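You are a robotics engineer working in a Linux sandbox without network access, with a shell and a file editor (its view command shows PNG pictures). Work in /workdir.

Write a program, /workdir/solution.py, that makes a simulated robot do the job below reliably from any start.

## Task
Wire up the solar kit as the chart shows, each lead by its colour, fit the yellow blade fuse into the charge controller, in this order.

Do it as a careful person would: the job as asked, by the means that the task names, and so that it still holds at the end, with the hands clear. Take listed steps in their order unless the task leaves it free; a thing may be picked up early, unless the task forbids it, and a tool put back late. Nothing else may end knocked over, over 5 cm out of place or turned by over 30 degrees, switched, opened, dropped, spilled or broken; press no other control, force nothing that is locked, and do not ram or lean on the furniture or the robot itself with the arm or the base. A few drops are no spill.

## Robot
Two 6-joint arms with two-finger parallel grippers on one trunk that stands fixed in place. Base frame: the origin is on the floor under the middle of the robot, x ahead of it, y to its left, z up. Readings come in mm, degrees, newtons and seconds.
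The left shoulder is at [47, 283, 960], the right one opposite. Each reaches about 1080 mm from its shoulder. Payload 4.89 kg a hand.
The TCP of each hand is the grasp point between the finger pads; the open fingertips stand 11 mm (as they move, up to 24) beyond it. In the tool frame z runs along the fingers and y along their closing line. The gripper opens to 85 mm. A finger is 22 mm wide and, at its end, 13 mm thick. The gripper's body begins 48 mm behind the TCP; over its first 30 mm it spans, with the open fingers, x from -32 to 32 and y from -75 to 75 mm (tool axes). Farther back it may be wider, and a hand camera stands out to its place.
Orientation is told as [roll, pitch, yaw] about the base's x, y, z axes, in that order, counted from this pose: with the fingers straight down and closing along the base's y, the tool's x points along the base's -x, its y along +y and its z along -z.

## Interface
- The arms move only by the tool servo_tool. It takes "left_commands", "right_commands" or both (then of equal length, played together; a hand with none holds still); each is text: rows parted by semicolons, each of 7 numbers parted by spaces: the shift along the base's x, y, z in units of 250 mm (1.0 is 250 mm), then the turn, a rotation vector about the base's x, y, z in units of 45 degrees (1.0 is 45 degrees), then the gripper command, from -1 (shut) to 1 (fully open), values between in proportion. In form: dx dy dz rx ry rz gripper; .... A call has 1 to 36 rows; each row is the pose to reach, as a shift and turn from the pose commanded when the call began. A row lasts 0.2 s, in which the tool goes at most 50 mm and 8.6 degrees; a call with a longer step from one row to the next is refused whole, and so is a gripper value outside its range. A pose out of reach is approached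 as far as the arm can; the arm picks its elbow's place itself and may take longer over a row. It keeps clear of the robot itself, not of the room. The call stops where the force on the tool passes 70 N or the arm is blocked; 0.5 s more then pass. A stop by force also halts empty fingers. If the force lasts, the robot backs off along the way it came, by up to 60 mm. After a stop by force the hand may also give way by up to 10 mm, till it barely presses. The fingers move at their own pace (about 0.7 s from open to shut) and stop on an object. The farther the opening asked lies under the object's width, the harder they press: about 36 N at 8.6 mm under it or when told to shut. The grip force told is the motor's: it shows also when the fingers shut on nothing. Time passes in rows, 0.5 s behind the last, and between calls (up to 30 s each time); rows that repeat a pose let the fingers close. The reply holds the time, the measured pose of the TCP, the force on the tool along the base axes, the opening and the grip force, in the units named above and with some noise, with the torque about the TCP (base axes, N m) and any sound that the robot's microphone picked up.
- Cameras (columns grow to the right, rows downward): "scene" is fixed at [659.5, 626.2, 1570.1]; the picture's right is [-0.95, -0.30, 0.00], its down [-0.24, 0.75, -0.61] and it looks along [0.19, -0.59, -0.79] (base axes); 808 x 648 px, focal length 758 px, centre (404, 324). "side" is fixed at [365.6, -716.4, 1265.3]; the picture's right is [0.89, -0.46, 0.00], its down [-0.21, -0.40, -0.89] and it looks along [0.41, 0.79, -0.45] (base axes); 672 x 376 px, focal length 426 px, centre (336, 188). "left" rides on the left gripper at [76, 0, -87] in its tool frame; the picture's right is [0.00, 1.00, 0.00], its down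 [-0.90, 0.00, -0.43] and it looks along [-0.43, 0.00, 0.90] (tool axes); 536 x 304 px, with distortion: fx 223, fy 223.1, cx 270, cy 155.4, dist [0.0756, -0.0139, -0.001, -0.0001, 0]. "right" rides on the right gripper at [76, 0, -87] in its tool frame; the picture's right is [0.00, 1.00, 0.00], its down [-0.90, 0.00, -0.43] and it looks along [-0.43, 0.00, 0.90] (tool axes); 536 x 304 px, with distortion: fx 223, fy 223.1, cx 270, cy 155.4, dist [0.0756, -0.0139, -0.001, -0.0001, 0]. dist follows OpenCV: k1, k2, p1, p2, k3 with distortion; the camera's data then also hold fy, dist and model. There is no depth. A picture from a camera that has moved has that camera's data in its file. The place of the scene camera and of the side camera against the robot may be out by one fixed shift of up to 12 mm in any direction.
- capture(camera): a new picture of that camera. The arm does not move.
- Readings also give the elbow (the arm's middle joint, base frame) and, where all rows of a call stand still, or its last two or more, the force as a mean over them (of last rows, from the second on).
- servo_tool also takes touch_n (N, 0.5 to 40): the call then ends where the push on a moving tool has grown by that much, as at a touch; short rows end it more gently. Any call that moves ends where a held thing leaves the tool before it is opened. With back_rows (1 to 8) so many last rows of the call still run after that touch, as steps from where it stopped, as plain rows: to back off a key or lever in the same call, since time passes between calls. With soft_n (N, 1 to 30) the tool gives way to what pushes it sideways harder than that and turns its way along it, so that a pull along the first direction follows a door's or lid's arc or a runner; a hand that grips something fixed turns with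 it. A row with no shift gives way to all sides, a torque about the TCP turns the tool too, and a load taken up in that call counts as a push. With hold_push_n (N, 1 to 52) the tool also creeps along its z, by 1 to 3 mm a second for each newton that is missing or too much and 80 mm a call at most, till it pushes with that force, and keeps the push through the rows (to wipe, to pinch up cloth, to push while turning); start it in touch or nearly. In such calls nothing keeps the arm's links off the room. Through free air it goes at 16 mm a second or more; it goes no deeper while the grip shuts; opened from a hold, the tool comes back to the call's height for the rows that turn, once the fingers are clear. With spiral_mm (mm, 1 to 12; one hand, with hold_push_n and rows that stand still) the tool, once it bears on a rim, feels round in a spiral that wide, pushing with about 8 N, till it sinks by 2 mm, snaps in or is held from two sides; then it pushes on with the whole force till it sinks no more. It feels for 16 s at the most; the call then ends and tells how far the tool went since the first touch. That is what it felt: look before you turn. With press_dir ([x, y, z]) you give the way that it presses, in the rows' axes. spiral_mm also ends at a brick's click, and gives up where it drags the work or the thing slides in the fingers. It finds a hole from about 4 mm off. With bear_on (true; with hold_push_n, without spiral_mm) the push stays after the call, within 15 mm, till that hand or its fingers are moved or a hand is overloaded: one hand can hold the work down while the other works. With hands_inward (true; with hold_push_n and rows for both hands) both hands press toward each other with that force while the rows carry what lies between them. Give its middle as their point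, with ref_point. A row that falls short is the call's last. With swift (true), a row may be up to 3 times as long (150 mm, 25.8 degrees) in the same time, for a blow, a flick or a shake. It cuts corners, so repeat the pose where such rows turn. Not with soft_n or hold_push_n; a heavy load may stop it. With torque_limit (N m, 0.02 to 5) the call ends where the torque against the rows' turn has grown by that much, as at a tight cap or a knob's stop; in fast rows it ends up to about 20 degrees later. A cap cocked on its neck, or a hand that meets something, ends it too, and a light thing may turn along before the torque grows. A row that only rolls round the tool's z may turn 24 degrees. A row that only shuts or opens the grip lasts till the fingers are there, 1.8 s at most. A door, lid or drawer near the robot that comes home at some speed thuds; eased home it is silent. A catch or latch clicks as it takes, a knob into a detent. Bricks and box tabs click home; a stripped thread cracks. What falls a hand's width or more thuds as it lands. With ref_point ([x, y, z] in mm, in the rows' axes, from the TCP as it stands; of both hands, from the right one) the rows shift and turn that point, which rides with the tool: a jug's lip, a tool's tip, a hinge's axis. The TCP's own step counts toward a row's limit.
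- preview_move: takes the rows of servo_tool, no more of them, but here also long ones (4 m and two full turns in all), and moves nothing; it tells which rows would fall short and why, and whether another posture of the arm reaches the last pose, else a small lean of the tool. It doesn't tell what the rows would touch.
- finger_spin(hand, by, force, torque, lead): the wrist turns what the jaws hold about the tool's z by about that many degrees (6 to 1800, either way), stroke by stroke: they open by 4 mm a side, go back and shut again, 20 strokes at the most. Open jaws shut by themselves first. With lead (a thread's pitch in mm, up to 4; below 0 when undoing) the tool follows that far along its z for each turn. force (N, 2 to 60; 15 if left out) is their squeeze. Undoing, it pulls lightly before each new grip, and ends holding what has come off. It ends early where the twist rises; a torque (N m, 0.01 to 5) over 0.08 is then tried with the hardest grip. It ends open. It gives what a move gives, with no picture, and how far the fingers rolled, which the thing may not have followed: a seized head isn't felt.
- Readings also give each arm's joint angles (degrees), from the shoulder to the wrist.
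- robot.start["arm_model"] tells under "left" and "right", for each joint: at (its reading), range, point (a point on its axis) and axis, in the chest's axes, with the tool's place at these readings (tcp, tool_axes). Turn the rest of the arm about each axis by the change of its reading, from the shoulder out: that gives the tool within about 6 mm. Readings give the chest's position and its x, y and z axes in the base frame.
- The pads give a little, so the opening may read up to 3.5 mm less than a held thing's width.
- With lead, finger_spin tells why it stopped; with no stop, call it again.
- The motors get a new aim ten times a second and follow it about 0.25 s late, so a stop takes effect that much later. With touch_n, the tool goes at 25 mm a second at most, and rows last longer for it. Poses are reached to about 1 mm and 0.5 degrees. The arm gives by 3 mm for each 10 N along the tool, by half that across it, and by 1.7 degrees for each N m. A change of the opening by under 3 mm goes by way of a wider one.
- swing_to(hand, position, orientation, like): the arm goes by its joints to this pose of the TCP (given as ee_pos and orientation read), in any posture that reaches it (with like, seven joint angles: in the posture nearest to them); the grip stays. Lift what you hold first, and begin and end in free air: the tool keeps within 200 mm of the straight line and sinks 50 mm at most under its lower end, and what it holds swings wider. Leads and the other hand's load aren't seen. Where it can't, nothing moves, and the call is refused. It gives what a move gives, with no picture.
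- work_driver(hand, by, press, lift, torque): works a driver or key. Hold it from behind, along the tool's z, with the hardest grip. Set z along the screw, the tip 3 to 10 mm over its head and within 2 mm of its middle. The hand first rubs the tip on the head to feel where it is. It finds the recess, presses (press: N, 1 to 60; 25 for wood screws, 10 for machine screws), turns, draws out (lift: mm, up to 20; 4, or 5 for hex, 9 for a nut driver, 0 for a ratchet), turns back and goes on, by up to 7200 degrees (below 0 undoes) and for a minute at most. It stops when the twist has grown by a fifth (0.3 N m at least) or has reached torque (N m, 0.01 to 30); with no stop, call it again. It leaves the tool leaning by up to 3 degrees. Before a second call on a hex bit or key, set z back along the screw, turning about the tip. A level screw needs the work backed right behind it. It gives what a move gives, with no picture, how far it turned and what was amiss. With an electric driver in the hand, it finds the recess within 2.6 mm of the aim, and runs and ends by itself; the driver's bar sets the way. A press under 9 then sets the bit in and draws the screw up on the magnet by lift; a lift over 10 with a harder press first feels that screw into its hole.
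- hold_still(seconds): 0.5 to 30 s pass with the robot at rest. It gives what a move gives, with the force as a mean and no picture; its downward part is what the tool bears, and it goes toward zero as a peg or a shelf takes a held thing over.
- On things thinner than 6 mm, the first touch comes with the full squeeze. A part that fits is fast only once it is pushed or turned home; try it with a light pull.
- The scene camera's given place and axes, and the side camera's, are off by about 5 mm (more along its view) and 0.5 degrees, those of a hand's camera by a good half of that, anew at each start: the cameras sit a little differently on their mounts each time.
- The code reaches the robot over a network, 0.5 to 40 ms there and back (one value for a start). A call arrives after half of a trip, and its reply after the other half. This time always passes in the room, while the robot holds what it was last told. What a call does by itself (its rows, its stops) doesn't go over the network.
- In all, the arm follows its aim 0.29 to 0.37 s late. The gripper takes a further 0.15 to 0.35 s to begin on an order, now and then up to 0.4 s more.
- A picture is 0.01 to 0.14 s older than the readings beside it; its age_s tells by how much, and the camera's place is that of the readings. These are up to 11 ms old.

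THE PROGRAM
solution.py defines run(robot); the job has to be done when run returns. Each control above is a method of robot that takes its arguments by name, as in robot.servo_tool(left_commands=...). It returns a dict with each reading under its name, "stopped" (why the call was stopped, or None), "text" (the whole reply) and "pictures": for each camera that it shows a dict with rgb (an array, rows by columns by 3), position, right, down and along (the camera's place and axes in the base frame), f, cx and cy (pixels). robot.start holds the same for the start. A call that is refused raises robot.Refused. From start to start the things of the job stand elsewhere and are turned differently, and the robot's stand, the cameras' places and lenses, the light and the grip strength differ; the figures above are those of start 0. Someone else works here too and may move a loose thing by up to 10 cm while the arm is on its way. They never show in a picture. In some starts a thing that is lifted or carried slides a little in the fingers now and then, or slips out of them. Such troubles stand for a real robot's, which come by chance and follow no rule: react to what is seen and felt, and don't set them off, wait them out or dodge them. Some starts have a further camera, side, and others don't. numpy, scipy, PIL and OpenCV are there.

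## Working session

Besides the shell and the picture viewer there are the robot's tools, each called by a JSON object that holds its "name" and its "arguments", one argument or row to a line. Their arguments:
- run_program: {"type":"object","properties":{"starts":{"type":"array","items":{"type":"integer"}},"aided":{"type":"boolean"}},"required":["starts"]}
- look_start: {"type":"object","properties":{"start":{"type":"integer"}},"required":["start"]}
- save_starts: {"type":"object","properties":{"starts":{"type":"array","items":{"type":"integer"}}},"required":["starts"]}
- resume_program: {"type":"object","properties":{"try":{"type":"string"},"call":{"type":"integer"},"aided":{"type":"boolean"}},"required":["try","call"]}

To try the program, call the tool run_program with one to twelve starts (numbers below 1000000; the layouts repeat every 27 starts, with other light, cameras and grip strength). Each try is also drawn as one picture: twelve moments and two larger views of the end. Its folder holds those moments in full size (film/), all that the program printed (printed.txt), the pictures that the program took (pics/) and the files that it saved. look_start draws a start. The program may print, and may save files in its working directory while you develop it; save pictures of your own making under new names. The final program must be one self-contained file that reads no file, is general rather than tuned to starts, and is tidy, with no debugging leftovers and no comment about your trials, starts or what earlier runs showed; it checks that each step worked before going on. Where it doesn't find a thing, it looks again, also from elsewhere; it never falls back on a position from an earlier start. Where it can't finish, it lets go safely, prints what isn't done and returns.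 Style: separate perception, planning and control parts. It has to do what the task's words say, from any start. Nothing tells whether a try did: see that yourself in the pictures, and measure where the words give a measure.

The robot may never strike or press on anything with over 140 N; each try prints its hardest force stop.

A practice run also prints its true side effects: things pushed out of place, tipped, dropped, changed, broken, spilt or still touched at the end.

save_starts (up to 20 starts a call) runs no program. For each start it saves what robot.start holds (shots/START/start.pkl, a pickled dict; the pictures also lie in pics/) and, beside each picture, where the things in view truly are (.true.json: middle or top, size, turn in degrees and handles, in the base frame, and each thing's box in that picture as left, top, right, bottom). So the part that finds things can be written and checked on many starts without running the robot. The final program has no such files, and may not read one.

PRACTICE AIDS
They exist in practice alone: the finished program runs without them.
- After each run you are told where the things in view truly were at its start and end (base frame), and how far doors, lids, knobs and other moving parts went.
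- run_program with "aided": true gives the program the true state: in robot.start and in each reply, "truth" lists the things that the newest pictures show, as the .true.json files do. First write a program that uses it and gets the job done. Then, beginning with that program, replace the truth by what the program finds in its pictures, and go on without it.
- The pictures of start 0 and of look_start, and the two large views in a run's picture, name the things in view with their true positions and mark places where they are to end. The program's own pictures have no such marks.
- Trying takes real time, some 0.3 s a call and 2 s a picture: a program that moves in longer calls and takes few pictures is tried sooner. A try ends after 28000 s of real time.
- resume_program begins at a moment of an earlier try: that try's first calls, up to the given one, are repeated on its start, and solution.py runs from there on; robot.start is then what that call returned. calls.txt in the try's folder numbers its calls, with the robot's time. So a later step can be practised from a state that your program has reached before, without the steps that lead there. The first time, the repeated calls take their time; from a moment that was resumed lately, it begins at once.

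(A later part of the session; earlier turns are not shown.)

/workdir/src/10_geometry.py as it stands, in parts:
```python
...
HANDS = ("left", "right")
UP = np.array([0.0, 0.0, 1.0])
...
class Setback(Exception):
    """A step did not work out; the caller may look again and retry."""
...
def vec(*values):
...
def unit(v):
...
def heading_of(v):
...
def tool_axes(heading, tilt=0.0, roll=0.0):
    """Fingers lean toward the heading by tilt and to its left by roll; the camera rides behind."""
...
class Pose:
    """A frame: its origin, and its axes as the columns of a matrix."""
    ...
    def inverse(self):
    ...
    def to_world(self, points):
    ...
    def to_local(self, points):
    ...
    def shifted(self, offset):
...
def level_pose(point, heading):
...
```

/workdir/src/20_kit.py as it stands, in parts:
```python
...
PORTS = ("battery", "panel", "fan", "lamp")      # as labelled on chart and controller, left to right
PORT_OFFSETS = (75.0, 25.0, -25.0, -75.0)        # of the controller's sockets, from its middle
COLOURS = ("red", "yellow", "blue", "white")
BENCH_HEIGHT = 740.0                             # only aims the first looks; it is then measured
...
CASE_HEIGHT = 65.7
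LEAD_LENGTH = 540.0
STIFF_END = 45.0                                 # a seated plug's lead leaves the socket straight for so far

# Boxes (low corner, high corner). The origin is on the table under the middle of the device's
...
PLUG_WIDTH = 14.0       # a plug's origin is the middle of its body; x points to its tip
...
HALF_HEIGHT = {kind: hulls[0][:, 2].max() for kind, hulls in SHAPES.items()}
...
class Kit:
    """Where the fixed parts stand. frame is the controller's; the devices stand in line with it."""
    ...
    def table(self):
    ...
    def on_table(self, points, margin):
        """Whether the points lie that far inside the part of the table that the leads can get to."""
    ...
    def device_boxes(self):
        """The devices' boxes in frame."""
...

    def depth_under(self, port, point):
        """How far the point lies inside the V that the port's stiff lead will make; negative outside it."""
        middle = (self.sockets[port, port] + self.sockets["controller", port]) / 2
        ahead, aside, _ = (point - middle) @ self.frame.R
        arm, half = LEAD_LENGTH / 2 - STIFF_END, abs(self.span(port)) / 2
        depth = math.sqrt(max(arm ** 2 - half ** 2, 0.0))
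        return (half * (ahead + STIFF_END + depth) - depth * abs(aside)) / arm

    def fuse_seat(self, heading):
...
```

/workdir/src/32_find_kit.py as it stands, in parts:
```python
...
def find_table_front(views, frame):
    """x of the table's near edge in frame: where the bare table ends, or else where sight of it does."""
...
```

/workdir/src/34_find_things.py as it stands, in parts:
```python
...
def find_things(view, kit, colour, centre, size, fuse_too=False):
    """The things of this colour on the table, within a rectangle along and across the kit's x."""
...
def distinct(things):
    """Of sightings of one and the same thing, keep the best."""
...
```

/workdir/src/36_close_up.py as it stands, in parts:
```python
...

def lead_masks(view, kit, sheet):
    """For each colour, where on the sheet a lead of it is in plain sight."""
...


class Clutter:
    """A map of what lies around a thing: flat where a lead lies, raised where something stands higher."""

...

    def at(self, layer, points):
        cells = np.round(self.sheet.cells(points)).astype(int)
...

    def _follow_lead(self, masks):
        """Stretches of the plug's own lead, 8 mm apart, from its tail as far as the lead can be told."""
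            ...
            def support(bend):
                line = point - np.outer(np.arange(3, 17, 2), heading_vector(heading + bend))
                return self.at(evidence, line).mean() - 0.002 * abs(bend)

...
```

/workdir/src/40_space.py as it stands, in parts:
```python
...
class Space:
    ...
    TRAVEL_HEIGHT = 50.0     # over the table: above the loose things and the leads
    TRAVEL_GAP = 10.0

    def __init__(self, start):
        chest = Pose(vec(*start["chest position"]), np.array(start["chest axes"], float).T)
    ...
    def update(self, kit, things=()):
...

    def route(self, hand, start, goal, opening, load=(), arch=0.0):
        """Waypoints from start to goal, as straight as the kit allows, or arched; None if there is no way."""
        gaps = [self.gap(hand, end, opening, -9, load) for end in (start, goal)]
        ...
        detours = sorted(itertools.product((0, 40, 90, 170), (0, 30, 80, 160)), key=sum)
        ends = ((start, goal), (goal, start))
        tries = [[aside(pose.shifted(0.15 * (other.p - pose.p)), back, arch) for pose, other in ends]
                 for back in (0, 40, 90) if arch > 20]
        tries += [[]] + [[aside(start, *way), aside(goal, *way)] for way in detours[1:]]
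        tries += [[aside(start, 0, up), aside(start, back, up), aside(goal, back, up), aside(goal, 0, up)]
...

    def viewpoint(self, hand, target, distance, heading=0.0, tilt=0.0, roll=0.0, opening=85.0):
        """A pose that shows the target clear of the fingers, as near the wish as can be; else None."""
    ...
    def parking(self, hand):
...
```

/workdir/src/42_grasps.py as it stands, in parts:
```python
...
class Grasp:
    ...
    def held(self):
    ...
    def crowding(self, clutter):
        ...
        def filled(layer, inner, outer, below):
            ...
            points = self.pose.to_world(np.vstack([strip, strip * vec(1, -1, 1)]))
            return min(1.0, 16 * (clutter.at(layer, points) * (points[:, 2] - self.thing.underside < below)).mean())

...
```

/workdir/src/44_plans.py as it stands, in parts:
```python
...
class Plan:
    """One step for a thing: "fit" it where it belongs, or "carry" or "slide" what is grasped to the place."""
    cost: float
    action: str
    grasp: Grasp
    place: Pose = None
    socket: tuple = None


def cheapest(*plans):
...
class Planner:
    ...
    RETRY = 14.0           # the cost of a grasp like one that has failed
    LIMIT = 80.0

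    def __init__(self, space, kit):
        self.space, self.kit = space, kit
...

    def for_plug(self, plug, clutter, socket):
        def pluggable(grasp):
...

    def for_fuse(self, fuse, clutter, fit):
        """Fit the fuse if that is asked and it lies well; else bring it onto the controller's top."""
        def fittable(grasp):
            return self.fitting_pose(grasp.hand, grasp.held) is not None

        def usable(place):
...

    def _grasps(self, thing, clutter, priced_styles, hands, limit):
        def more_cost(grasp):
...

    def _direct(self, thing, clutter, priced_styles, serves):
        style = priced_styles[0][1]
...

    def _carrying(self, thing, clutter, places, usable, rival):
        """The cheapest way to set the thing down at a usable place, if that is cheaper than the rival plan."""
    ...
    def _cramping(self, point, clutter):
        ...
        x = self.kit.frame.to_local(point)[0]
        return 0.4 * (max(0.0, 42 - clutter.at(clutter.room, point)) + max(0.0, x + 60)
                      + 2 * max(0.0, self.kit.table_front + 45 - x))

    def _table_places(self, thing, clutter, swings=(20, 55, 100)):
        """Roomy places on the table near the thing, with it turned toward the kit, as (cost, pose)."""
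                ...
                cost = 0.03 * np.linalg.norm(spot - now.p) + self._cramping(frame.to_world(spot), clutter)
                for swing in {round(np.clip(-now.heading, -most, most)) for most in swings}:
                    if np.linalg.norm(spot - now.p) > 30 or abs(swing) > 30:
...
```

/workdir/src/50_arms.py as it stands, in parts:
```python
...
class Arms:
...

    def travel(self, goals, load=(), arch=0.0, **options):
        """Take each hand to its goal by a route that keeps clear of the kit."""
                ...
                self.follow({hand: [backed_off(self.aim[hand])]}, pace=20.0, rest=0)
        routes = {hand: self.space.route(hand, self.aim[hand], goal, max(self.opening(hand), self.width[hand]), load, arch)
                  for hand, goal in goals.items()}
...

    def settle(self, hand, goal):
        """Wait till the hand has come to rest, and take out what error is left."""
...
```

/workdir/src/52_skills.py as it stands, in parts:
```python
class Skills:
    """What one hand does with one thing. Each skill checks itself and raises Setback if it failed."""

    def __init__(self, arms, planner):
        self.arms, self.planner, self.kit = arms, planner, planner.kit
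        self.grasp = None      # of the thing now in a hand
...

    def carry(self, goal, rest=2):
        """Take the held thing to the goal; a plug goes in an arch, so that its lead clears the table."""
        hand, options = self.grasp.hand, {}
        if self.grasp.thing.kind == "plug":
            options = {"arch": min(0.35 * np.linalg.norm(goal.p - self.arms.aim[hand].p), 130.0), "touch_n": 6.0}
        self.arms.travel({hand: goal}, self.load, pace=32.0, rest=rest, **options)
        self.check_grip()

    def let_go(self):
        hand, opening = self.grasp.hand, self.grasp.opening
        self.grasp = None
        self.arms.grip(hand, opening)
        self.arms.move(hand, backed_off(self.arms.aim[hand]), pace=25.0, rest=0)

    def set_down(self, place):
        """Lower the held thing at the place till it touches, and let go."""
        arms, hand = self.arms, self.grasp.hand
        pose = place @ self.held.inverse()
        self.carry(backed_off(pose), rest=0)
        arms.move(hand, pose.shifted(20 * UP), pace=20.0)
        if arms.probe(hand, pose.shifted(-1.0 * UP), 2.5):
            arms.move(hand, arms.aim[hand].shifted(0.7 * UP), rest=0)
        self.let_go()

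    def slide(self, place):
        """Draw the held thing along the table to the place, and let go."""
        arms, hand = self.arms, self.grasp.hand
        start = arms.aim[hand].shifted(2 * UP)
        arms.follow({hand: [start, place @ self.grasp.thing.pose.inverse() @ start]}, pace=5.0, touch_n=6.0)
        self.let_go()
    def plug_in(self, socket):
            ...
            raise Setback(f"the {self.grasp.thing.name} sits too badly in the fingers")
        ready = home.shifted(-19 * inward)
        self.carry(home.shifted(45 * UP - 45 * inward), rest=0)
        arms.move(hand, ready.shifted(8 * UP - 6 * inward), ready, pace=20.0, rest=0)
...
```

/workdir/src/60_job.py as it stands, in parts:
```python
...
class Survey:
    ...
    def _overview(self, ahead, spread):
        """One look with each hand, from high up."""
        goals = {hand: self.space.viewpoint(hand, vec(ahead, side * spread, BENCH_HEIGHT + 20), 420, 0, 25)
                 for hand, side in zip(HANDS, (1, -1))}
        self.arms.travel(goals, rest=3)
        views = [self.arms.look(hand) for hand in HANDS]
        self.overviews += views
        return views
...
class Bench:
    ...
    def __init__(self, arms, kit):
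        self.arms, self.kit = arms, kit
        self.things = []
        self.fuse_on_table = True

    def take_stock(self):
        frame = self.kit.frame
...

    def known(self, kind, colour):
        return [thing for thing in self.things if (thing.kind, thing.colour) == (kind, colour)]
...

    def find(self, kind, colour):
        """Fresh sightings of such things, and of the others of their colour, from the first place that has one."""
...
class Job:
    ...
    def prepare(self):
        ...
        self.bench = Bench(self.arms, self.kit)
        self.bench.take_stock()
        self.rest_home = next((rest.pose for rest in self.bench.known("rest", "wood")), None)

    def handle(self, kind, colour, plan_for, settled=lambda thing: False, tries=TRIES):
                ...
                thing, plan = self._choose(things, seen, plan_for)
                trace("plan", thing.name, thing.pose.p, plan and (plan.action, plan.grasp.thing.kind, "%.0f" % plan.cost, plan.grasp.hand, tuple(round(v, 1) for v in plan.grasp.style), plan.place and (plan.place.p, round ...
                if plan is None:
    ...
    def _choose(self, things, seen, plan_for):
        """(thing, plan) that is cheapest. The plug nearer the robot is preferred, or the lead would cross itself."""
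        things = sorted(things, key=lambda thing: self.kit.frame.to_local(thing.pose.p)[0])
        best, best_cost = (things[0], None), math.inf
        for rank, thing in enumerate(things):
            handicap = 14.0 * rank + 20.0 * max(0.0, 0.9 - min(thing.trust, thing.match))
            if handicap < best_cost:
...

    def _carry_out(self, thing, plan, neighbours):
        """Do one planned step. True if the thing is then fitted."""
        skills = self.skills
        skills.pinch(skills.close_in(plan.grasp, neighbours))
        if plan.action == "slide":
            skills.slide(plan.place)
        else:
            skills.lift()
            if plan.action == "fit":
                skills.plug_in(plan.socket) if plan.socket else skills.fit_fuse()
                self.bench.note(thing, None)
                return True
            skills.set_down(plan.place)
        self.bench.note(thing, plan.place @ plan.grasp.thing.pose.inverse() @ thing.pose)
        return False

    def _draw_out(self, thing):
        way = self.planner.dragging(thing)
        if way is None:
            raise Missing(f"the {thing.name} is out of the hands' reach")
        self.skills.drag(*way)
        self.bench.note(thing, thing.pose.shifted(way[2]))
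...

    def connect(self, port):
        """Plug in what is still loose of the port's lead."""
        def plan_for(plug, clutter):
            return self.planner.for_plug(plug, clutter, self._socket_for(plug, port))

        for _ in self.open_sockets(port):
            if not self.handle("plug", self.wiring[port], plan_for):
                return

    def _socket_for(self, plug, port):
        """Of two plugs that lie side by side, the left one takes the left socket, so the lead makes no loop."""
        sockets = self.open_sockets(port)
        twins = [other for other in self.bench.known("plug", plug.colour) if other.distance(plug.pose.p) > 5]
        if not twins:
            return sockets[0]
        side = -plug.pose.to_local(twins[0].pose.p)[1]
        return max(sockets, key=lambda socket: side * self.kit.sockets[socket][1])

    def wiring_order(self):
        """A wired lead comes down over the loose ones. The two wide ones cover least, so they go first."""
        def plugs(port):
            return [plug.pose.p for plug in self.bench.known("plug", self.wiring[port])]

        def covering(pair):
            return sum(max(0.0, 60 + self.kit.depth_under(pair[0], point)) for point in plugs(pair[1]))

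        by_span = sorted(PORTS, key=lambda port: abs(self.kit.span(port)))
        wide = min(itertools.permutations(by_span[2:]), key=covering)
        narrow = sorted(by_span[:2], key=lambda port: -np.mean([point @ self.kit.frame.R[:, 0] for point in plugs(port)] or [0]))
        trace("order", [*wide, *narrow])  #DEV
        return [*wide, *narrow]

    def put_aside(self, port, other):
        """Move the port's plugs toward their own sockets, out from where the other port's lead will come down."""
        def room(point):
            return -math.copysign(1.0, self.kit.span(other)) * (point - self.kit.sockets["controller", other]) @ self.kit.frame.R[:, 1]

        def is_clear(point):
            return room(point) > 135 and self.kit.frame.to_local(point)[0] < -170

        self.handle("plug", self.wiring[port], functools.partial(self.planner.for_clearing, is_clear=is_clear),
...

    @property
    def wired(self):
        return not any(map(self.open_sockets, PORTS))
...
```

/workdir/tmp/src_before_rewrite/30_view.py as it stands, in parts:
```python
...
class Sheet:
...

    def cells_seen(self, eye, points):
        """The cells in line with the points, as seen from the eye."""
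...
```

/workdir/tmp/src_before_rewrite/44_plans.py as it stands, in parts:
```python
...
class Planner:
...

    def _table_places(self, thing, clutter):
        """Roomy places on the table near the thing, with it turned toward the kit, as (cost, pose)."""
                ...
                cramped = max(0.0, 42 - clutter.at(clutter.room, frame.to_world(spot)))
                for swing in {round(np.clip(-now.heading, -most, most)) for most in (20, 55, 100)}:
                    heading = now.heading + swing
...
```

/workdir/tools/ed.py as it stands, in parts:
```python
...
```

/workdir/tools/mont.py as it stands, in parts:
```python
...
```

View /workdir/tmp/a.png

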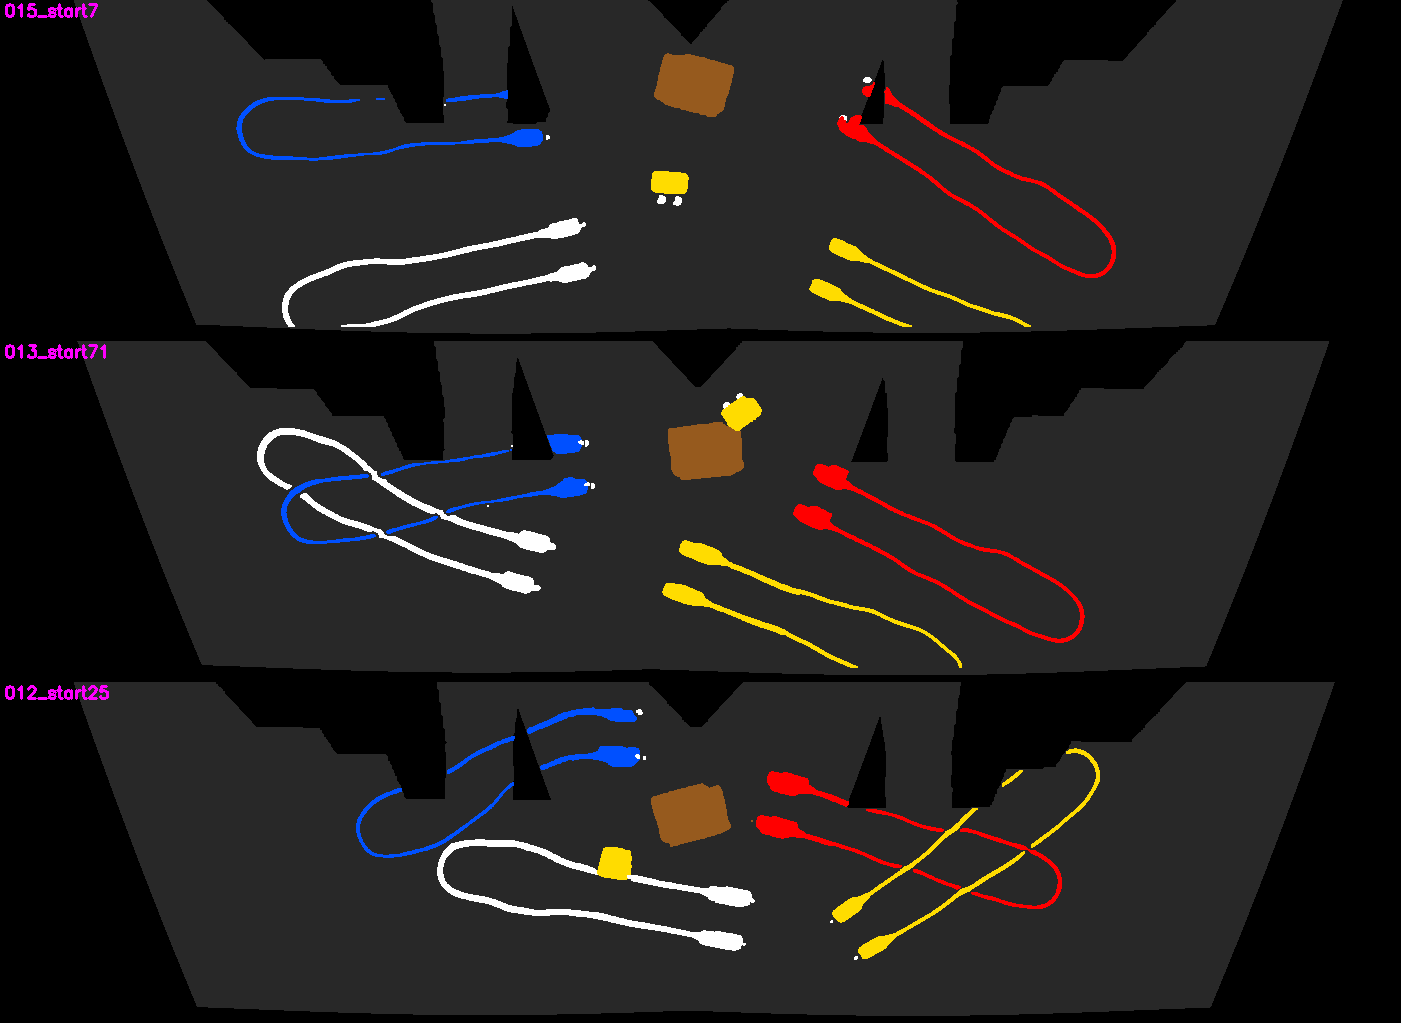

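```bash
cd /workdir && cp -r src tmp/src_ctx5 && cat > tmp/e1.py <<'E'
exec(open('/workdir/tools/ed.py').read())
edit('20_kit.py',
("LEAD_LENGTH = 540.0\n", "LEAD_LENGTH = 540.0\nHANGING_LENGTH = 620.0                           # from one plug's middle to the other's tip\n"),
('''    def depth_under(self, port, point):
        """How far the point lies inside the V that the port's stiff lead will make; negative outside it."""
        middle = (self.sockets[port, port] + self.sockets["controller", port]) / 2
        ahead, aside, _ = (point - middle) @ self.frame.R
        arm, half = LEAD_LENGTH / 2 - STIFF_END, abs(self.span(port)) / 2
        depth = math.sqrt(max(arm ** 2 - half ** 2, 0.0))
        return (half * (ahead + STIFF_END + depth) - depth * abs(aside)) / arm
''','''    def is_wide(self, port):
        """Whether the port's sockets are so far apart that a hand has room inside the V of its lead."""
        return abs(self.span(port)) > LEAD_LENGTH / 2

    def clearance(self, port, points):
        """How far the points will lie from the V that the port's stiff lead makes once it is wired."""
        local = (points - (self.sockets[port, port] + self.sockets["controller", port]) / 2) @ self.frame.R
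        arm, half = LEAD_LENGTH / 2 - STIFF_END, abs(self.span(port)) / 2
        depth = math.sqrt(max(arm ** 2 - half ** 2, 0.0))
        outside = (depth * np.abs(local[..., 1]) - half * (local[..., 0] + STIFF_END + depth)) / arm
        return np.abs(outside) if self.is_wide(port) else outside
'''))
edit('30_view.py',
('''    def cells_seen(self, eye, points):''','''    def read(self, layer, points):
        """The values of a layer on this sheet at the cells nearest to the points."""
        cells = np.clip(np.round(self.cells(points)).astype(int), 0, np.array(self.shape[::-1]) - 1)
        return layer[cells[..., 1], cells[..., 0]]

    def cells_seen(self, eye, points):'''))
cut('36_close_up.py','def lead_masks','class Clutter','''# --- Maps of the table ----------------------------------------------------------------

def lead_masks(view, kit, sheet):
    """For each colour, where on the sheet a lead of it is in plain sight."""
    colours = (*COLOURS, "wood")
    open_view = ~view.fingers & np.isinf(view.depth_to(kit.frame, grown(kit.device_boxes(), 1.5)))
    layers = view.sample(np.dstack([view.layers[colour] * open_view for colour in colours]), sheet.points)
    masks = ((layers > 0.45) & kit.on_table(sheet.points, 2.0)[..., None]).astype(np.uint8)
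    return {colour: cv2.morphologyEx(masks[..., index], cv2.MORPH_OPEN, np.ones((2, 2), np.uint8))
            for index, colour in enumerate(colours)}


def strand_ends(mask):
    """(cell, outward direction) where a strand of the mask breaks off; its cells are 1 mm apart."""
    pieces, _ = ndimage.label(mask)
    lengths = [0] + [max(side.stop - side.start for side in box) for box in ndimage.find_objects(pieces)]
    strands = (np.array(lengths)[pieces] > 18).astype(np.float32)
    mass, *moments = (cv2.filter2D(strands, -1, (weight * disc(21)).astype(np.float32))
                      for weight in (1, *np.mgrid[-10:11, -10:11]))
    inward = np.stack(moments, -1) / (mass[..., None] + 1e-6)
    ends, _ = ndimage.label((np.linalg.norm(inward, axis=2) > 3.2) & (strands > 0) & (mass > 22) & (mass < 85))
    return [(np.mean(cells, axis=1), -unit(inward[cells].mean(axis=0)))
            for cells in ndimage.value_indices(ends, ignore_value=0).values()]


def crossings(masks, colours):
    """For each pair (upper colour, lower colour), how often the lower lead disappears beneath the upper one."""
    found = Counter()
    for lower in colours:
        for cell, outward in strand_ends(masks[lower]):
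            beyond = cell[:, None] + np.outer(outward, np.arange(1, 10))
            found.update((upper, lower) for upper in colours
                         if upper != lower and ndimage.map_coordinates(masks[upper], beyond, order=0).any())
    return found


class TableMap:
    """Where the leads and the fuse rest lie, and which loose lead lies on which, from several overviews."""

    def __init__(self, views, kit, loose):
        frame, self.loose = kit.frame, loose
        self.sheet = Sheet(frame.to_world((-160, 0, 4)), frame.R[:, 0], frame.R[:, 1], (340, 1400), 1.0)
        seen = np.any([view.sample(~view.fingers, self.sheet.points) > 0.5 for view in views], axis=0)
        self._rooms, self._crossings = dict.fromkeys((*COLOURS, "wood"), np.where(seen, 99.0, 25.0)), Counter()
        for view in views:
            masks = lead_masks(view, kit, self.sheet)
            self._crossings |= crossings(masks, loose)
            for colour, mask in masks.items():
                self._rooms[colour] = np.minimum(self._rooms[colour], cv2.distanceTransform(1 - mask, cv2.DIST_L2, 5))
        trace("crossings", dict(self._crossings))  #DEV

    def room(self, colours, points):
        """The distance from each point to the nearest thing of these colours."""
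        return self.sheet.read(np.min([self._rooms[colour] for colour in colours], axis=0), points)

    def lies_on(self, upper, lower):
        return self._crossings[upper, lower] > max(self._crossings[lower, upper], 1)


''')
cut('36_close_up.py','    def at(self, layer, points):','    def _follow_lead')
edit('36_close_up.py',("self.at(evidence, line)","self.sheet.read(evidence, line)"))
edit('42_grasps.py',("clutter.at(layer, points)","clutter.sheet.read(layer, points)"))
edit('44_plans.py',("clutter.at(clutter.room, point)","clutter.sheet.read(clutter.room, point)"))
edit('40_space.py',
('''    def route(self, hand, start, goal, opening, load=(), arch=0.0):
        """Waypoints from start to goal, as straight as the kit allows, or arched; None if there is no way."""''',
'''    def route(self, hand, start, goal, opening, load=()):
        """Waypoints from start to goal, as straight as the kit allows; None if there is no way."""'''),
('''        ends = ((start, goal), (goal, start))
        tries = [[aside(pose.shifted(0.15 * (other.p - pose.p)), back, arch) for pose, other in ends]
                 for back in (0, 40, 90) if arch > 20]
        tries += [[]] + ''','''        tries = [[]] + '''),
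('''    def viewpoint(self''','''    def outstretched(self, hand, point, tilt=85.0):
        """The pose at the point with the fingers pointing away from the shoulder, in which the arm gets highest."""
        return Pose(point, tool_axes(heading_of(point - self.arms[hand].base), tilt))

    def ascent(self, hand, start):
        """Waypoints that lift a held plug, as nearly straight up as can be, till its lead hangs free; else None."""
        aside, base = self.frame.to_local([start.p, self.arms[hand].base])[:, 1]
        for share in (0.0, 0.1, 0.2, 0.35):
            top = self.frame.to_world((-150, aside + share * (base - aside), self.HOIST_HEIGHT))
            waypoints = [self.outstretched(hand, (start.p + top) / 2, 65.0), self.outstretched(hand, top)]
            if self.clear(hand, [start, *waypoints], PLUG_WIDTH, 1.0):
                return waypoints
        return None

    def descent(self, hand, landing, end):
        """Waypoints that set a hanging plug down at the landing and lay its lead toward the end; else None."""
        along = (end - landing) * vec(1, 1, 0)
        waypoints = [self.outstretched(hand, landing + share * along + height * UP, tilt) for share, height, tilt in
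                     ((0.0, self.HOIST_HEIGHT, 85), (0.05, 570, 85), (0.2, 500, 85), (0.55, 420, 72), (0.85, 290, 52), (1.0, 160, 32))]
        return waypoints if self.clear(hand, waypoints[::-1], PLUG_WIDTH, self.TRAVEL_GAP) else None

    def viewpoint(self'''),
("    TRAVEL_GAP = 10.0\n","    TRAVEL_GAP = 10.0\n    HOIST_HEIGHT = HANGING_LENGTH + 45.0\n"))
edit('44_plans.py',
('''    """One step for a thing: "fit" it where it belongs, or "carry" or "slide" what is grasped to the place."""''',
'''    """One step for a thing: "fit" it where it belongs, or "carry" or "slide" what is grasped to the place.

    With a descent, the plug's whole lead is first hoisted clear of the table and then laid down anew.
    """'''),
("    socket: tuple = None\n","    socket: tuple = None\n    descent: list = None\n"),
("    LIMIT = 80.0\n","    LIMIT = 80.0\n    LAID_SPAN = (350.0, 480.0)     # between the plugs of a lead that is laid down straight\n"))
cut('44_plans.py','    def for_plug(','    def for_fuse(','''    def for_first_plug(self, plug, clutter, table, sockets):
        """Hoist the lead by this plug, lay its other plug down in the open, and fit this one in either socket."""
        @functools.cache
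        def laying(hand, socket):
            end = self.kit.sockets[socket] - 80 * self.kit.frame.R[:, 0]
            onward = np.sum([self.kit.sockets[other] - self.kit.sockets[socket] for other in sockets], axis=0)
            costs = self._landing_costs(plug, table, end) + np.where((self._spots - end) @ onward > 0, 0, np.inf)
            return self._cheapest_descent(hand, costs[None], [end])

        def finish(grasp):
            ways = [(laying(grasp.hand, socket), socket) for socket in sockets
                    if self.plugging_pose(grasp.hand, grasp.held, socket) is not None]
            return cheapest(*(Plan(way[0], "fit", grasp, socket=socket, descent=way[2]) for way, socket in ways if way))

        return self._for_plug(plug, clutter, finish)

    def for_second_plug(self, plug, clutter, socket):
        """Fit the loose plug of a lead whose other plug is seated."""
        def finish(grasp):
            return self.plugging_pose(grasp.hand, grasp.held, socket) and Plan(0.0, "fit", grasp, socket=socket)

        return self._for_plug(plug, clutter, finish)

    def for_laying_aside(self, plug, clutter, table, ports):
        """Hoist the lead and lay it out straight: off the other loose leads, and clear of the ports' future Vs."""
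        spots, loose = self._spots, [colour for colour in table.loose if colour != plug.colour]
        covered = np.max([np.maximum(70 - self.kit.clearance(port, spots), 0) for port in ports], axis=0)
        crowded = self._spot_costs(plug, table)
        ends = [index for index in range(0, len(spots), 5) if crowded[index] < 12]
        costs = []
        for index in ends:
            line = spots[:, None] + np.linspace(0, 1, 25)[:, None] * (spots[index] - spots)[:, None]
            costs.append(self._landing_costs(plug, table, spots[index]) + crowded[index]
                         + 0.6 * np.minimum(covered, covered[index]) + 0.1 * np.maximum(covered, covered[index])
                         + 0.8 * np.maximum(45 - table.room(loose, line).min(axis=1), 0))
        laying = functools.cache(lambda hand: self._cheapest_descent(hand, np.array(costs), spots[ends]))

        def finish(grasp):
            if laying(grasp.hand) is None:
                return None
            cost, end, descent = laying(grasp.hand)
            place = level_pose(end + HALF_HEIGHT["plug"] * UP, heading_of(end - descent[0].p))
            fits = can_enter(self.space, grasp.hand, place @ grasp.held.inverse(), grasp.opening)
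            return Plan(cost, "carry", grasp, place, descent=descent) if fits else None

        return self._for_plug(plug, clutter, finish)

''')
edit('44_plans.py',
('''        def fittable(grasp):
            return self.fitting_pose(grasp.hand, grasp.held) is not None
''','''        def fittable(grasp):
            return self.fitting_pose(grasp.hand, grasp.held) and Plan(0.0, "fit", grasp)
'''),
('''    def _grasps(self''','''    def _for_plug(self, plug, clutter, finish):
        """The plan that finish makes of a good grasp, or a step that makes such a grasp possible."""
        def usable(place):
            return self._direct(replace(plug, pose=place), None, PLUGGING_STYLES[:2], finish) is not None

        anchors = [self.kit.sockets[other] for other, colour in self.kit.seated.items() if colour == plug.colour]
        places = [(cost, place) for cost, place in self._table_places(plug, clutter)
                  if all(np.linalg.norm(place.p - anchor) < LEAD_LENGTH - 60 for anchor in anchors)]
        best = self._direct(plug, clutter, PLUGGING_STYLES, finish)
        best = cheapest(best, self._carrying(plug, clutter, places, usable, best))
        return cheapest(best, self._tugging(plug, clutter, best))

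    @functools.cached_property
    def _spots(self):
        """Points of the table on which a plug may be laid."""
        grid = itertools.product(np.arange(-70, self.kit.table_front + 45, -15), np.arange(-600, 601, 15), [0.0])
        return self.kit.frame.to_world(list(grid))

    def _spot_costs(self, plug, table):
        others = [colour for colour in (*COLOURS, "wood") if colour != plug.colour]
        x = self.kit.frame.to_local(self._spots)[:, 0]
        return (0.02 * np.maximum(60 - table.room(others, self._spots), 0) ** 2
                + 0.2 * (np.maximum(x + 100, 0) + np.maximum(self.kit.table_front + 75 - x, 0)))

    def _landing_costs(self, plug, table, end):
        """For each spot, the cost of landing a plug there with its lead running toward the end."""
        along = (end - self._spots) * vec(1, 1, 0)
        span = np.linalg.norm(along, axis=1)
        tails = self._spots[:, None] + np.arange(25, 130, 25)[:, None] * unit(along)[:, None]
        costs = self._spot_costs(plug, table) + 0.5 * np.maximum(25 - table.room(["wood"], tails).min(axis=1), 0)
        return np.where((self.LAID_SPAN[0] < span) & (span < self.LAID_SPAN[1]), costs + 0.03 * (self.LAID_SPAN[1] - span), np.inf)

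    def _cheapest_descent(self, hand, costs, ends):
        """(cost, end, waypoints) of the cheapest descent that the hand can make; costs is by end and by spot."""
        reachable = [self.space.gap(hand, self.space.outstretched(hand, spot + self.space.HOIST_HEIGHT * UP), 0) > 0
                     for spot in self._spots]
        reachable_ends = [self.space.gap(hand, self.space.outstretched(hand, end + 160 * UP, 32), 0) > 0 for end in ends]
        costs = np.where(np.outer(reachable_ends, reachable), costs, np.inf)
        for end, spot in zip(*np.unravel_index(np.argsort(costs, axis=None)[:60], costs.shape)):
            descent = np.isfinite(costs[end, spot]) and self.space.descent(hand, self._spots[spot], ends[end])
            if descent:
                return costs[end, spot], ends[end], descent
        return None

    def _grasps(self'''))
cut('44_plans.py','    def _direct(','    def _carrying(','''    def _direct(self, thing, clutter, priced_styles, finish):
        """The cheapest of the plans that finish makes of a grasp. Its cost leaves out what no other grasp could save."""
        style = priced_styles[0][1]
        samples = {hand: cheapest(*(finish(Grasp(hand, thing, style._replace(tilt=style.tilt + more))) for more in (0, 10)))
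                   for hand in HANDS}
        hands = [hand for hand in HANDS if samples[hand]]
        best, least = None, min((samples[hand].cost for hand in hands), default=0.0)
        for cost, grasp in self._grasps(thing, clutter, priced_styles, hands, self.LIMIT):
            if best and cost >= best.cost:
                break
            plan = finish(grasp)
            best = cheapest(best, plan and replace(plan, cost=cost + plan.cost - least))
        return best

''')
edit('44_plans.py',('def _table_places(self, thing, clutter, swings=(20, 55, 100)):','def _table_places(self, thing, clutter):'),('for most in swings}','for most in (20, 55, 100)}'))
edit('50_arms.py',
('def travel(self, goals, load=(), arch=0.0, **options):','def travel(self, goals, load=(), **options):'),
('self.width[hand]), load, arch)','self.width[hand]), load)'),
('''    def settle(self, hand, goal):''','''    def view_both(self, targets, distance, tilt):
        """One look with each hand, both at once; a hand that cannot see its target stays out of it."""
        goals = {hand: self.space.viewpoint(hand, target, distance, 0.0, tilt, 0.0, self.width[hand])
                 for hand, target in zip(HANDS, targets)}
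        self.travel({hand: goal or self.space.parking(hand) for hand, goal in goals.items()}, rest=4)
        return [self.look(hand) for hand in HANDS if goals[hand]]

    def settle(self, hand, goal):'''))
cut('52_skills.py','    def carry(','    def let_go','''    def carry(self, goal, rest=2):
        """Take the held thing to the goal. A lead that snags stops the hand before a seated plug is pulled out."""
        options = {"touch_n": self.SNAG} if self.grasp.thing.kind == "plug" else {}
        self.arms.travel({self.grasp.hand: goal}, self.load, pace=32.0, rest=rest, **options)
        self.check_grip()

    def hoist(self, descent):
        """Lift the held plug till its lead hangs free of all others, then lay the lead down on top of them."""
        arms, hand = self.arms, self.grasp.hand
        ascent = arms.space.ascent(hand, arms.aim[hand])
        if ascent is None:
            raise Setback(f"there is no room to lift the {self.grasp.thing.colour} lead")
        arms.move(hand, *ascent, descent[0], pace=32.0, rest=8, touch_n=self.SNAG)
        arms.move(hand, *descent[1:], pace=32.0, rest=0, touch_n=self.SNAG)
        self.check_grip()

    def swing_out(self, socket):
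        """Raise the lead's loose plug and bring it round in front, so that the slack bows away from the devices."""
        frame, start = self.kit.frame, self.arms.aim[self.grasp.hand]
        aside = frame.to_local((start.p + self.kit.sockets[socket]) / 2)[1]
        turned = self.planner.plugging_pose(self.grasp.hand, self.held, socket).R
        for goal in (start.shifted(70 * UP), Pose(frame.to_world((-210, aside, 160)), turned)):
            if self.arms.space.gap(self.grasp.hand, goal, PLUG_WIDTH) > self.arms.space.TRAVEL_GAP:
                self.carry(goal, rest=0)

''')
edit('52_skills.py',
('''raises Setback if it failed."""
''','''raises Setback if it failed."""

    SNAG = 6.0      # the pull that stops a hand which moves a lead
'''),
("pace=5.0, touch_n=6.0)","pace=5.0, touch_n=self.SNAG)"),
('''        ready = home.shifted(-19 * inward)
''','''        if self.grasp.thing.colour in self.kit.seated.values():
            self.swing_out(socket)
        ready = home.shifted(-19 * inward)
'''))
edit('60_job.py',
('''        goals = {hand: self.space.viewpoint(hand, vec(ahead, side * spread, BENCH_HEIGHT + 20), 420, 0, 25)
                 for hand, side in zip(HANDS, (1, -1))}
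        self.arms.travel(goals, rest=3)
        views = [self.arms.look(hand) for hand in HANDS]
''','''        views = self.arms.view_both([vec(ahead, y, BENCH_HEIGHT + 20) for y in (spread, -spread)], 420, 25)
'''),
("        self.things = []\n","        self.things = []\n        self.table = None\n"))
cut('60_job.py','    def take_stock(','    def known(','''    def take_stock(self, loose):
        """Look over the whole table, for the rest and for the things of these colours."""
        frame = self.kit.frame
        views = [view for x, tilt in ((-180, -6), (-50, 12))
                 for view in self.arms.view_both(frame.to_world([(x, 240, 0), (x, -240, 0)]), 310, tilt)]
        if self.table is None:
            self.kit.table_front = find_table_front(views[:2], frame) or self.kit.table_front
        self.table = TableMap(views, self.kit, loose)
        colours = (*loose, "wood")
        self.things = [thing for thing in self.things if thing.colour not in colours or thing.kind == "fuse" and not self.fuse_on_table]
        self.things += distinct([thing for view in views for colour in colours
                                 for thing in self._sight(view, colour, frame.to_world((-100, 0, 0)), (460, 1300))])

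''')
edit('60_job.py',
("        self.bench.take_stock()\n","        self.bench.take_stock(COLOURS)\n"),
('''(thing, plan) that is cheapest. The plug nearer the robot is preferred, or the lead would cross itself."""
        things = sorted(things, key=lambda thing: self.kit.frame.to_local(thing.pose.p)[0])
''','''(thing, plan) that is cheapest; a thing that is seen badly is a second choice."""
        things = sorted(things, key=lambda thing: self.kit.frame.to_local(thing.pose.p)[0])
'''),
('''        for rank, thing in enumerate(things):
            handicap = 14.0 * rank + 20.0''','''        for thing in things:
            handicap = 20.0'''),
("round(plan.place.heading))))","round(plan.place.heading)), plan.socket, plan.descent and plan.descent[0].p))"))
cut('60_job.py','    def _carry_out(','    def _draw_out','''    def _carry_out(self, thing, plan, neighbours):
        """Do one planned step. True if the thing has then reached its goal."""
        skills = self.skills
        skills.pinch(skills.close_in(plan.grasp, neighbours))
        if plan.action == "slide":
            skills.slide(plan.place)
        else:
            skills.lift()
            if plan.descent:
                skills.hoist(plan.descent)
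                self.bench.note_landing(thing, plan.descent[0].p)
            if plan.action == "carry":
                skills.set_down(plan.place)
            elif plan.socket:
                skills.plug_in(plan.socket)
            else:
                skills.fit_fuse()
        self.bench.note(thing, plan.place and plan.place @ plan.grasp.thing.pose.inverse() @ thing.pose)
        return plan.action == "fit" or plan.descent is not None

''')
edit('60_job.py',('''    def find(self, kind, colour):''','''    def note_landing(self, plug, point):
        """The lead has been hoisted by this plug, and its other plug set down under the point."""
        self.things = [thing for thing in self.things if thing.name != plug.name]
        self.things.append(replace(plug, pose=level_pose(vec(*point[:2], self.kit.table + HALF_HEIGHT["plug"]), 0.0)))

    def find(self, kind, colour):'''))
cut('60_job.py','    def connect(self, port):','    @property\n    def wired','''    def connect(self, port):
        """Plug in what is still loose of the port's lead."""
        colour, sockets = self.wiring[port], self.open_sockets(port)
        if len(sockets) == 2:
            self.handle("plug", colour, functools.partial(self.planner.for_first_plug, table=self.bench.table, sockets=sockets))
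        sockets = self.open_sockets(port)
        if len(sockets) == 1:
            self.handle("plug", colour, functools.partial(self.planner.for_second_plug, socket=sockets[0]))

    def lay_aside(self, port, ports):
        others = [other for other in ports if other != port]
        self.handle("plug", self.wiring[port],
                    functools.partial(self.planner.for_laying_aside, table=self.bench.table, ports=others), tries=4)

    def wire_loose_leads(self):
        """Wire the leads that have both plugs loose, laying aside first what is in their way."""
        ports, laid_aside = [port for port in PORTS if len(self.open_sockets(port)) == 2], []
        while ports:
            self.bench.take_stock([self.wiring[port] for port in ports])
            plugs = {port: [plug.pose.p for plug in self.bench.known("plug", self.wiring[port])] for port in ports}
            port, obstacle = Sequence(self.kit, self.wiring, self.bench.table, plugs).next_step(laid_aside)
            trace("order", port, obstacle)  #DEV
            if obstacle is None:
                self.connect(port)
                ports.remove(port)
            else:
                self.lay_aside(obstacle, ports)
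                laid_aside.append(obstacle)

    def wire(self):
        for _ in range(self.ROUNDS):
            for port in PORTS:
                if len(self.open_sockets(port)) == 1:
                    self.connect(port)
            self.wire_loose_leads()
            self.restore_rest()
            self.bench.check_sockets()
            if self.wired:
                return

''')
open('/workdir/src/46_sequence.py','w').write('''

# --- Which lead comes next ------------------------------------------------------------

class Sequence:
    """A wired lead comes down over the loose ones, and each of those must keep one plug free to be hoisted by."""

    ELBOW_ROOM = 32.0

    def __init__(self, kit, wiring, table, plugs):
        self.kit, self.wiring, self.table = kit, wiring, table
        self.plugs = plugs      # port -> where the plugs of its loose lead lie

    def next_step(self, laid_aside):
        """(the port to wire next, the port whose lead must be laid aside first or None)"""
        ports = [port for port in self.plugs if self.kit.is_wide(port)] or list(self.plugs)
        obstacles = {port: [other for other in self._obstacles(port) if other not in laid_aside] for port in ports}
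        port = min(ports, key=lambda port: (len(obstacles[port]), bool(self._on_top_of(port)), -self._least_room(port)
                                            if not obstacles[port] else self._depth(obstacles[port][0])))
        if not obstacles[port]:
            return port, None
        obstacle = obstacles[port][0]
        return port, next((upper for upper in self._on_top_of(obstacle) if upper not in laid_aside), obstacle)

    def _on_top_of(self, port):
        return [other for other in self.plugs if self.table.lies_on(self.wiring[other], self.wiring[port])]

    def _room(self, port, other):
        """The room around the other lead's freest plug once the port's lead is wired."""
        return max((min(self.kit.clearance(port, point), -self.kit.frame.to_local(point)[0])
                    for point in self.plugs[other]), default=math.inf)

    def _least_room(self, port):
        return min((self._room(port, other) for other in self.plugs if other != port), default=0.0)

    def _obstacles(self, port):
        upper = self._on_top_of(port)
        return upper + [other for other in self.plugs
                        if other not in (port, *upper) and self._room(port, other) < self.ELBOW_ROOM]

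    def _depth(self, port):
        """How far from the robot the lead's nearest plug lies."""
        return min((point @ self.kit.frame.R[:, 0] for point in self.plugs[port]), default=0.0)
''')
E
python3 tmp/e1.py && python3 tools/build.py dev && cat > tmp/seq.py <<'E'
# simulate the sequence on the true places of the saved starts (overlaps from a table)
exec(open('/workdir/tools/off.py').read())
import json
over={4:[],17:[('white','blue')],19:[('white','blue')],20:[('red','yellow')],21:[('red','yellow')],3:[('blue','white')],16:[('blue','white')],5:[('yellow','red')],24:[('yellow','red')],25:[('yellow','red')]}
W=dict(zip(PORTS,COLOURS))
for s in range(27):
    T={}
    for f in glob.glob(f'/workdir/shots/{s}/pics/*.true.json'):
        for t in json.load(open(f))['things']:
            if 'centre' in t: T[t['name'],tuple(np.round(t['centre']))]=t
    y0=[k[1][1] for k in T if 'controller' in k[0]][0]
    kit=Kit(level_pose((880,y0,740),0))
    for p,o,d in zip(PORTS,PORT_OFFSETS,(215,385,-375,-220)): kit.sockets['controller',p]=vec(880,y0+o,775); kit.sockets[p,p]=vec(880,y0+d,775)
    plugs={p:[vec(*k[1]) for k in T if W[p]+' barrel' in k[0]] for p in PORTS}
    n=[len(v) for v in plugs.values()]
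    class Tb:
        ov=list(over.get(s,[]))
        def lies_on(s,a,b): return (a,b) in s.ov
    tb=Tb(); laid=[]; out=[]
    while plugs:
        q=Sequence(kit,W,tb,plugs); port,ob=q.next_step(laid)
        gone=ob or port; tb.ov=[o for o in tb.ov if W[gone] not in o]
        if ob: laid.append(ob); plugs[ob]=[vec(620,y0+600,747)]; out.append('('+W[ob]+')')
        else: out.append('%s %.0f'%(W[port],min(99,q._least_room(port)))); del plugs[port]
    print(s,n,', '.join(out))
E
python3 tmp/seq.py
```

```text
2374 lines
0 [2, 2, 2, 2] (red), blue 46, yellow 99, white 99, red 0
1 [2, 2, 2, 2] blue 49, yellow 48, (white), red 99, white 0
2 [2, 2, 2, 2] (blue), yellow 33, (red), blue 99, white 99, red 0
3 [2, 2, 2, 2] yellow 94, blue 56, red 53, white 0
4 [2, 2, 2, 2] blue 47, yellow 52, (white), red 99, white 0
5 [2, 2, 2, 2] yellow 66, blue 47, red 99, white 0
6 [2, 2, 2, 2] blue 46, yellow 64, (white), red 99, white 0
7 [2, 2, 2, 2] blue 71, yellow 99, (white), red 99, white 0
8 [2, 2, 2, 2] yellow 43, (red), blue 99, white 99, red 0
9 [2, 2, 2, 2] blue 58, yellow 92, (white), red 99, white 0
10 [2, 2, 2, 2] blue 33, (red), yellow 71, white 99, red 0
11 [2, 2, 2, 2] blue 39, yellow 99, red 33, white 0
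12 [2, 2, 2, 2] (red), blue 99, yellow 42, white 99, red 0
13 [2, 2, 2, 2] blue 57, yellow 99, red 99, white 0
14 [2, 2, 2, 2] yellow 70, blue 70, (white), red 99, white 0
15 [2, 2, 2, 2] blue 62, yellow 99, red 43, white 0
16 [2, 2, 2, 2] yellow 53, blue 34, red 99, white 0
17 [2, 2, 2, 2] yellow 37, (white), blue 34, red 99, white 0
18 [2, 2, 2, 2] blue 58, yellow 49, white 93, red 0
19 [2, 2, 2, 2] yellow 66, (white), (red), blue 99, red 99, white 0
20 [2, 2, 2, 2] (red), blue 44, yellow 99, white 99, red 0
21 [2, 2, 2, 2] blue 35, (red), yellow 58, white 99, red 0
22 [2, 2, 2, 2] blue 40, yellow 89, red 58, white 0
23 [2, 2, 2, 2] yellow 60, blue 46, (white), red 99, white 0
24 [2, 2, 2, 2] blue 60, yellow 60, (white), red 99, white 0
25 [2, 2, 2, 2] blue 32, yellow 99, red 99, white 0
26 [2, 2, 2, 2] yellow 60, blue 60, red 34, white 0
```

```bash
cd /workdir && cat > tmp/pl2.py <<'E'
exec(open('/workdir/tools/off.py').read())
col={'red':(255,0,0),'yellow':(255,220,0),'blue':(0,80,255),'white':(255,255,255),'wood':(150,90,30)}
W=dict(zip(COLOURS,PORTS)); ims=[]
for a in sys.argv[1:]:
    n,what=a.split('/')
    R=Run(n); I=R.named('take_stock')[:2]; kit=R.kit(I[-1]+1); kit.seated={}; sp=R.space(); sp.update(kit)
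    V=[R.view(i) for i in I]; t=time.time(); tb=TableMap(V,kit,COLOURS); print('map %.1f'%(time.time()-t))
    im=np.zeros(tb.sheet.shape+(3,),'u1')
    for c in col: im[tb._rooms[c]<0.5]=col[c]
    P=Planner(sp,kit)
    for w in what.split(','):
        c=w.strip('*'); seen=distinct([x for v in V for x in find_things(v,kit,c,kit.frame.to_world((-100,0,0)),(460,1300),c=='yellow')])
        for plug in [x for x in seen if x.kind=='plug'][:2]:
            t=time.time(); cl=Clutter(plug,kit,[o for o in seen if o is not plug])
            if '*' in w: pl=P.for_laying_aside(plug,cl,tb,[p for p in PORTS if p!=W[c]])
            else: pl=P.for_first_plug(plug,cl,tb,[(W[c],W[c]),('controller',W[c])])
            print(w,plug.pose.p,pl and (pl.action,round(pl.cost),pl.grasp.hand,pl.socket,pl.place and pl.place.p,pl.descent and pl.descent[0].p, pl.descent and bool(sp.ascent(pl.grasp.hand,backed_off(pl.grasp.pose)))),'%.1f s'%(time.time()-t))
            if pl and pl.descent:
                a_,b_=[tb.sheet.cells(d.p).astype(int) for d in (pl.descent[0],pl.descent[-1])]
                cv2.line(im,a_,b_,(0,255,0),1); cv2.circle(im,a_,10,col[c],2)
    ims.append(np.ascontiguousarray(im.transpose(1,0,2)[::-1,::-1]))
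montage(ims,1,'/workdir/tmp/a.png',sys.argv[1:])
E
python3 tmp/pl2.py '015_start7/blue,yellow' '013_start71/white*,yellow' '012_start20/red*'
```

```text
crossings {}
map 1.8
blue [762.   74.4 746.9] ('fit', 5, 'right', ('controller', 'fan'), None, array([ 704.8, -595.7, 1404.9]), True) 2.3 s
yellow [ 651.3 -245.2  746.9] ('fit', 3, 'right', ('controller', 'panel'), None, array([ 675.3,  319.3, 1404.9]), True) 1.5 s
yellow [ 611.7 -226.2  746.9] ('fit', 3, 'right', ('controller', 'panel'), None, array([ 675.3,  319.3, 1404.9]), True) 1.5 s
crossings {('white', 'blue'): 6, ('blue', 'white'): 2}
map 1.5
white* [660.3 185.8 746.8] ('carry', 0, 'left', None, array([675.2,  91.1, 746.8]), array([ 647.3,  526.2, 1404.8]), True) 4.0 s
white* [700.8 169.9 746.8] ('carry', 0, 'left', None, array([675.2,  91.1, 746.8]), array([ 647.3,  526.2, 1404.8]), True) 3.1 s
yellow [689.3   1.8 746.8] ('fit', 0, 'left', ('controller', 'panel'), None, array([ 707.2,  496. , 1404.8]), True) 2.1 s
yellow [648.2  18.2 746.8] ('fit', 0, 'left', ('controller', 'panel'), None, array([ 707.2,  496. , 1404.8]), True) 1.8 s
crossings {('red', 'yellow'): 4}
map 2.0
red* [772.4 -69.7 746.9] ('carry', 1, 'left', None, array([779.9, 569.3, 746.9]), array([ 674.4,  224.4, 1404.9]), True) 2.9 s
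red* [813.  -87.2 746.9] ('carry', 3, 'right', None, array([ 628.6, -330.5,  746.9]), array([ 644.1,   29.5, 1404.9]), True) 3.2 s
```

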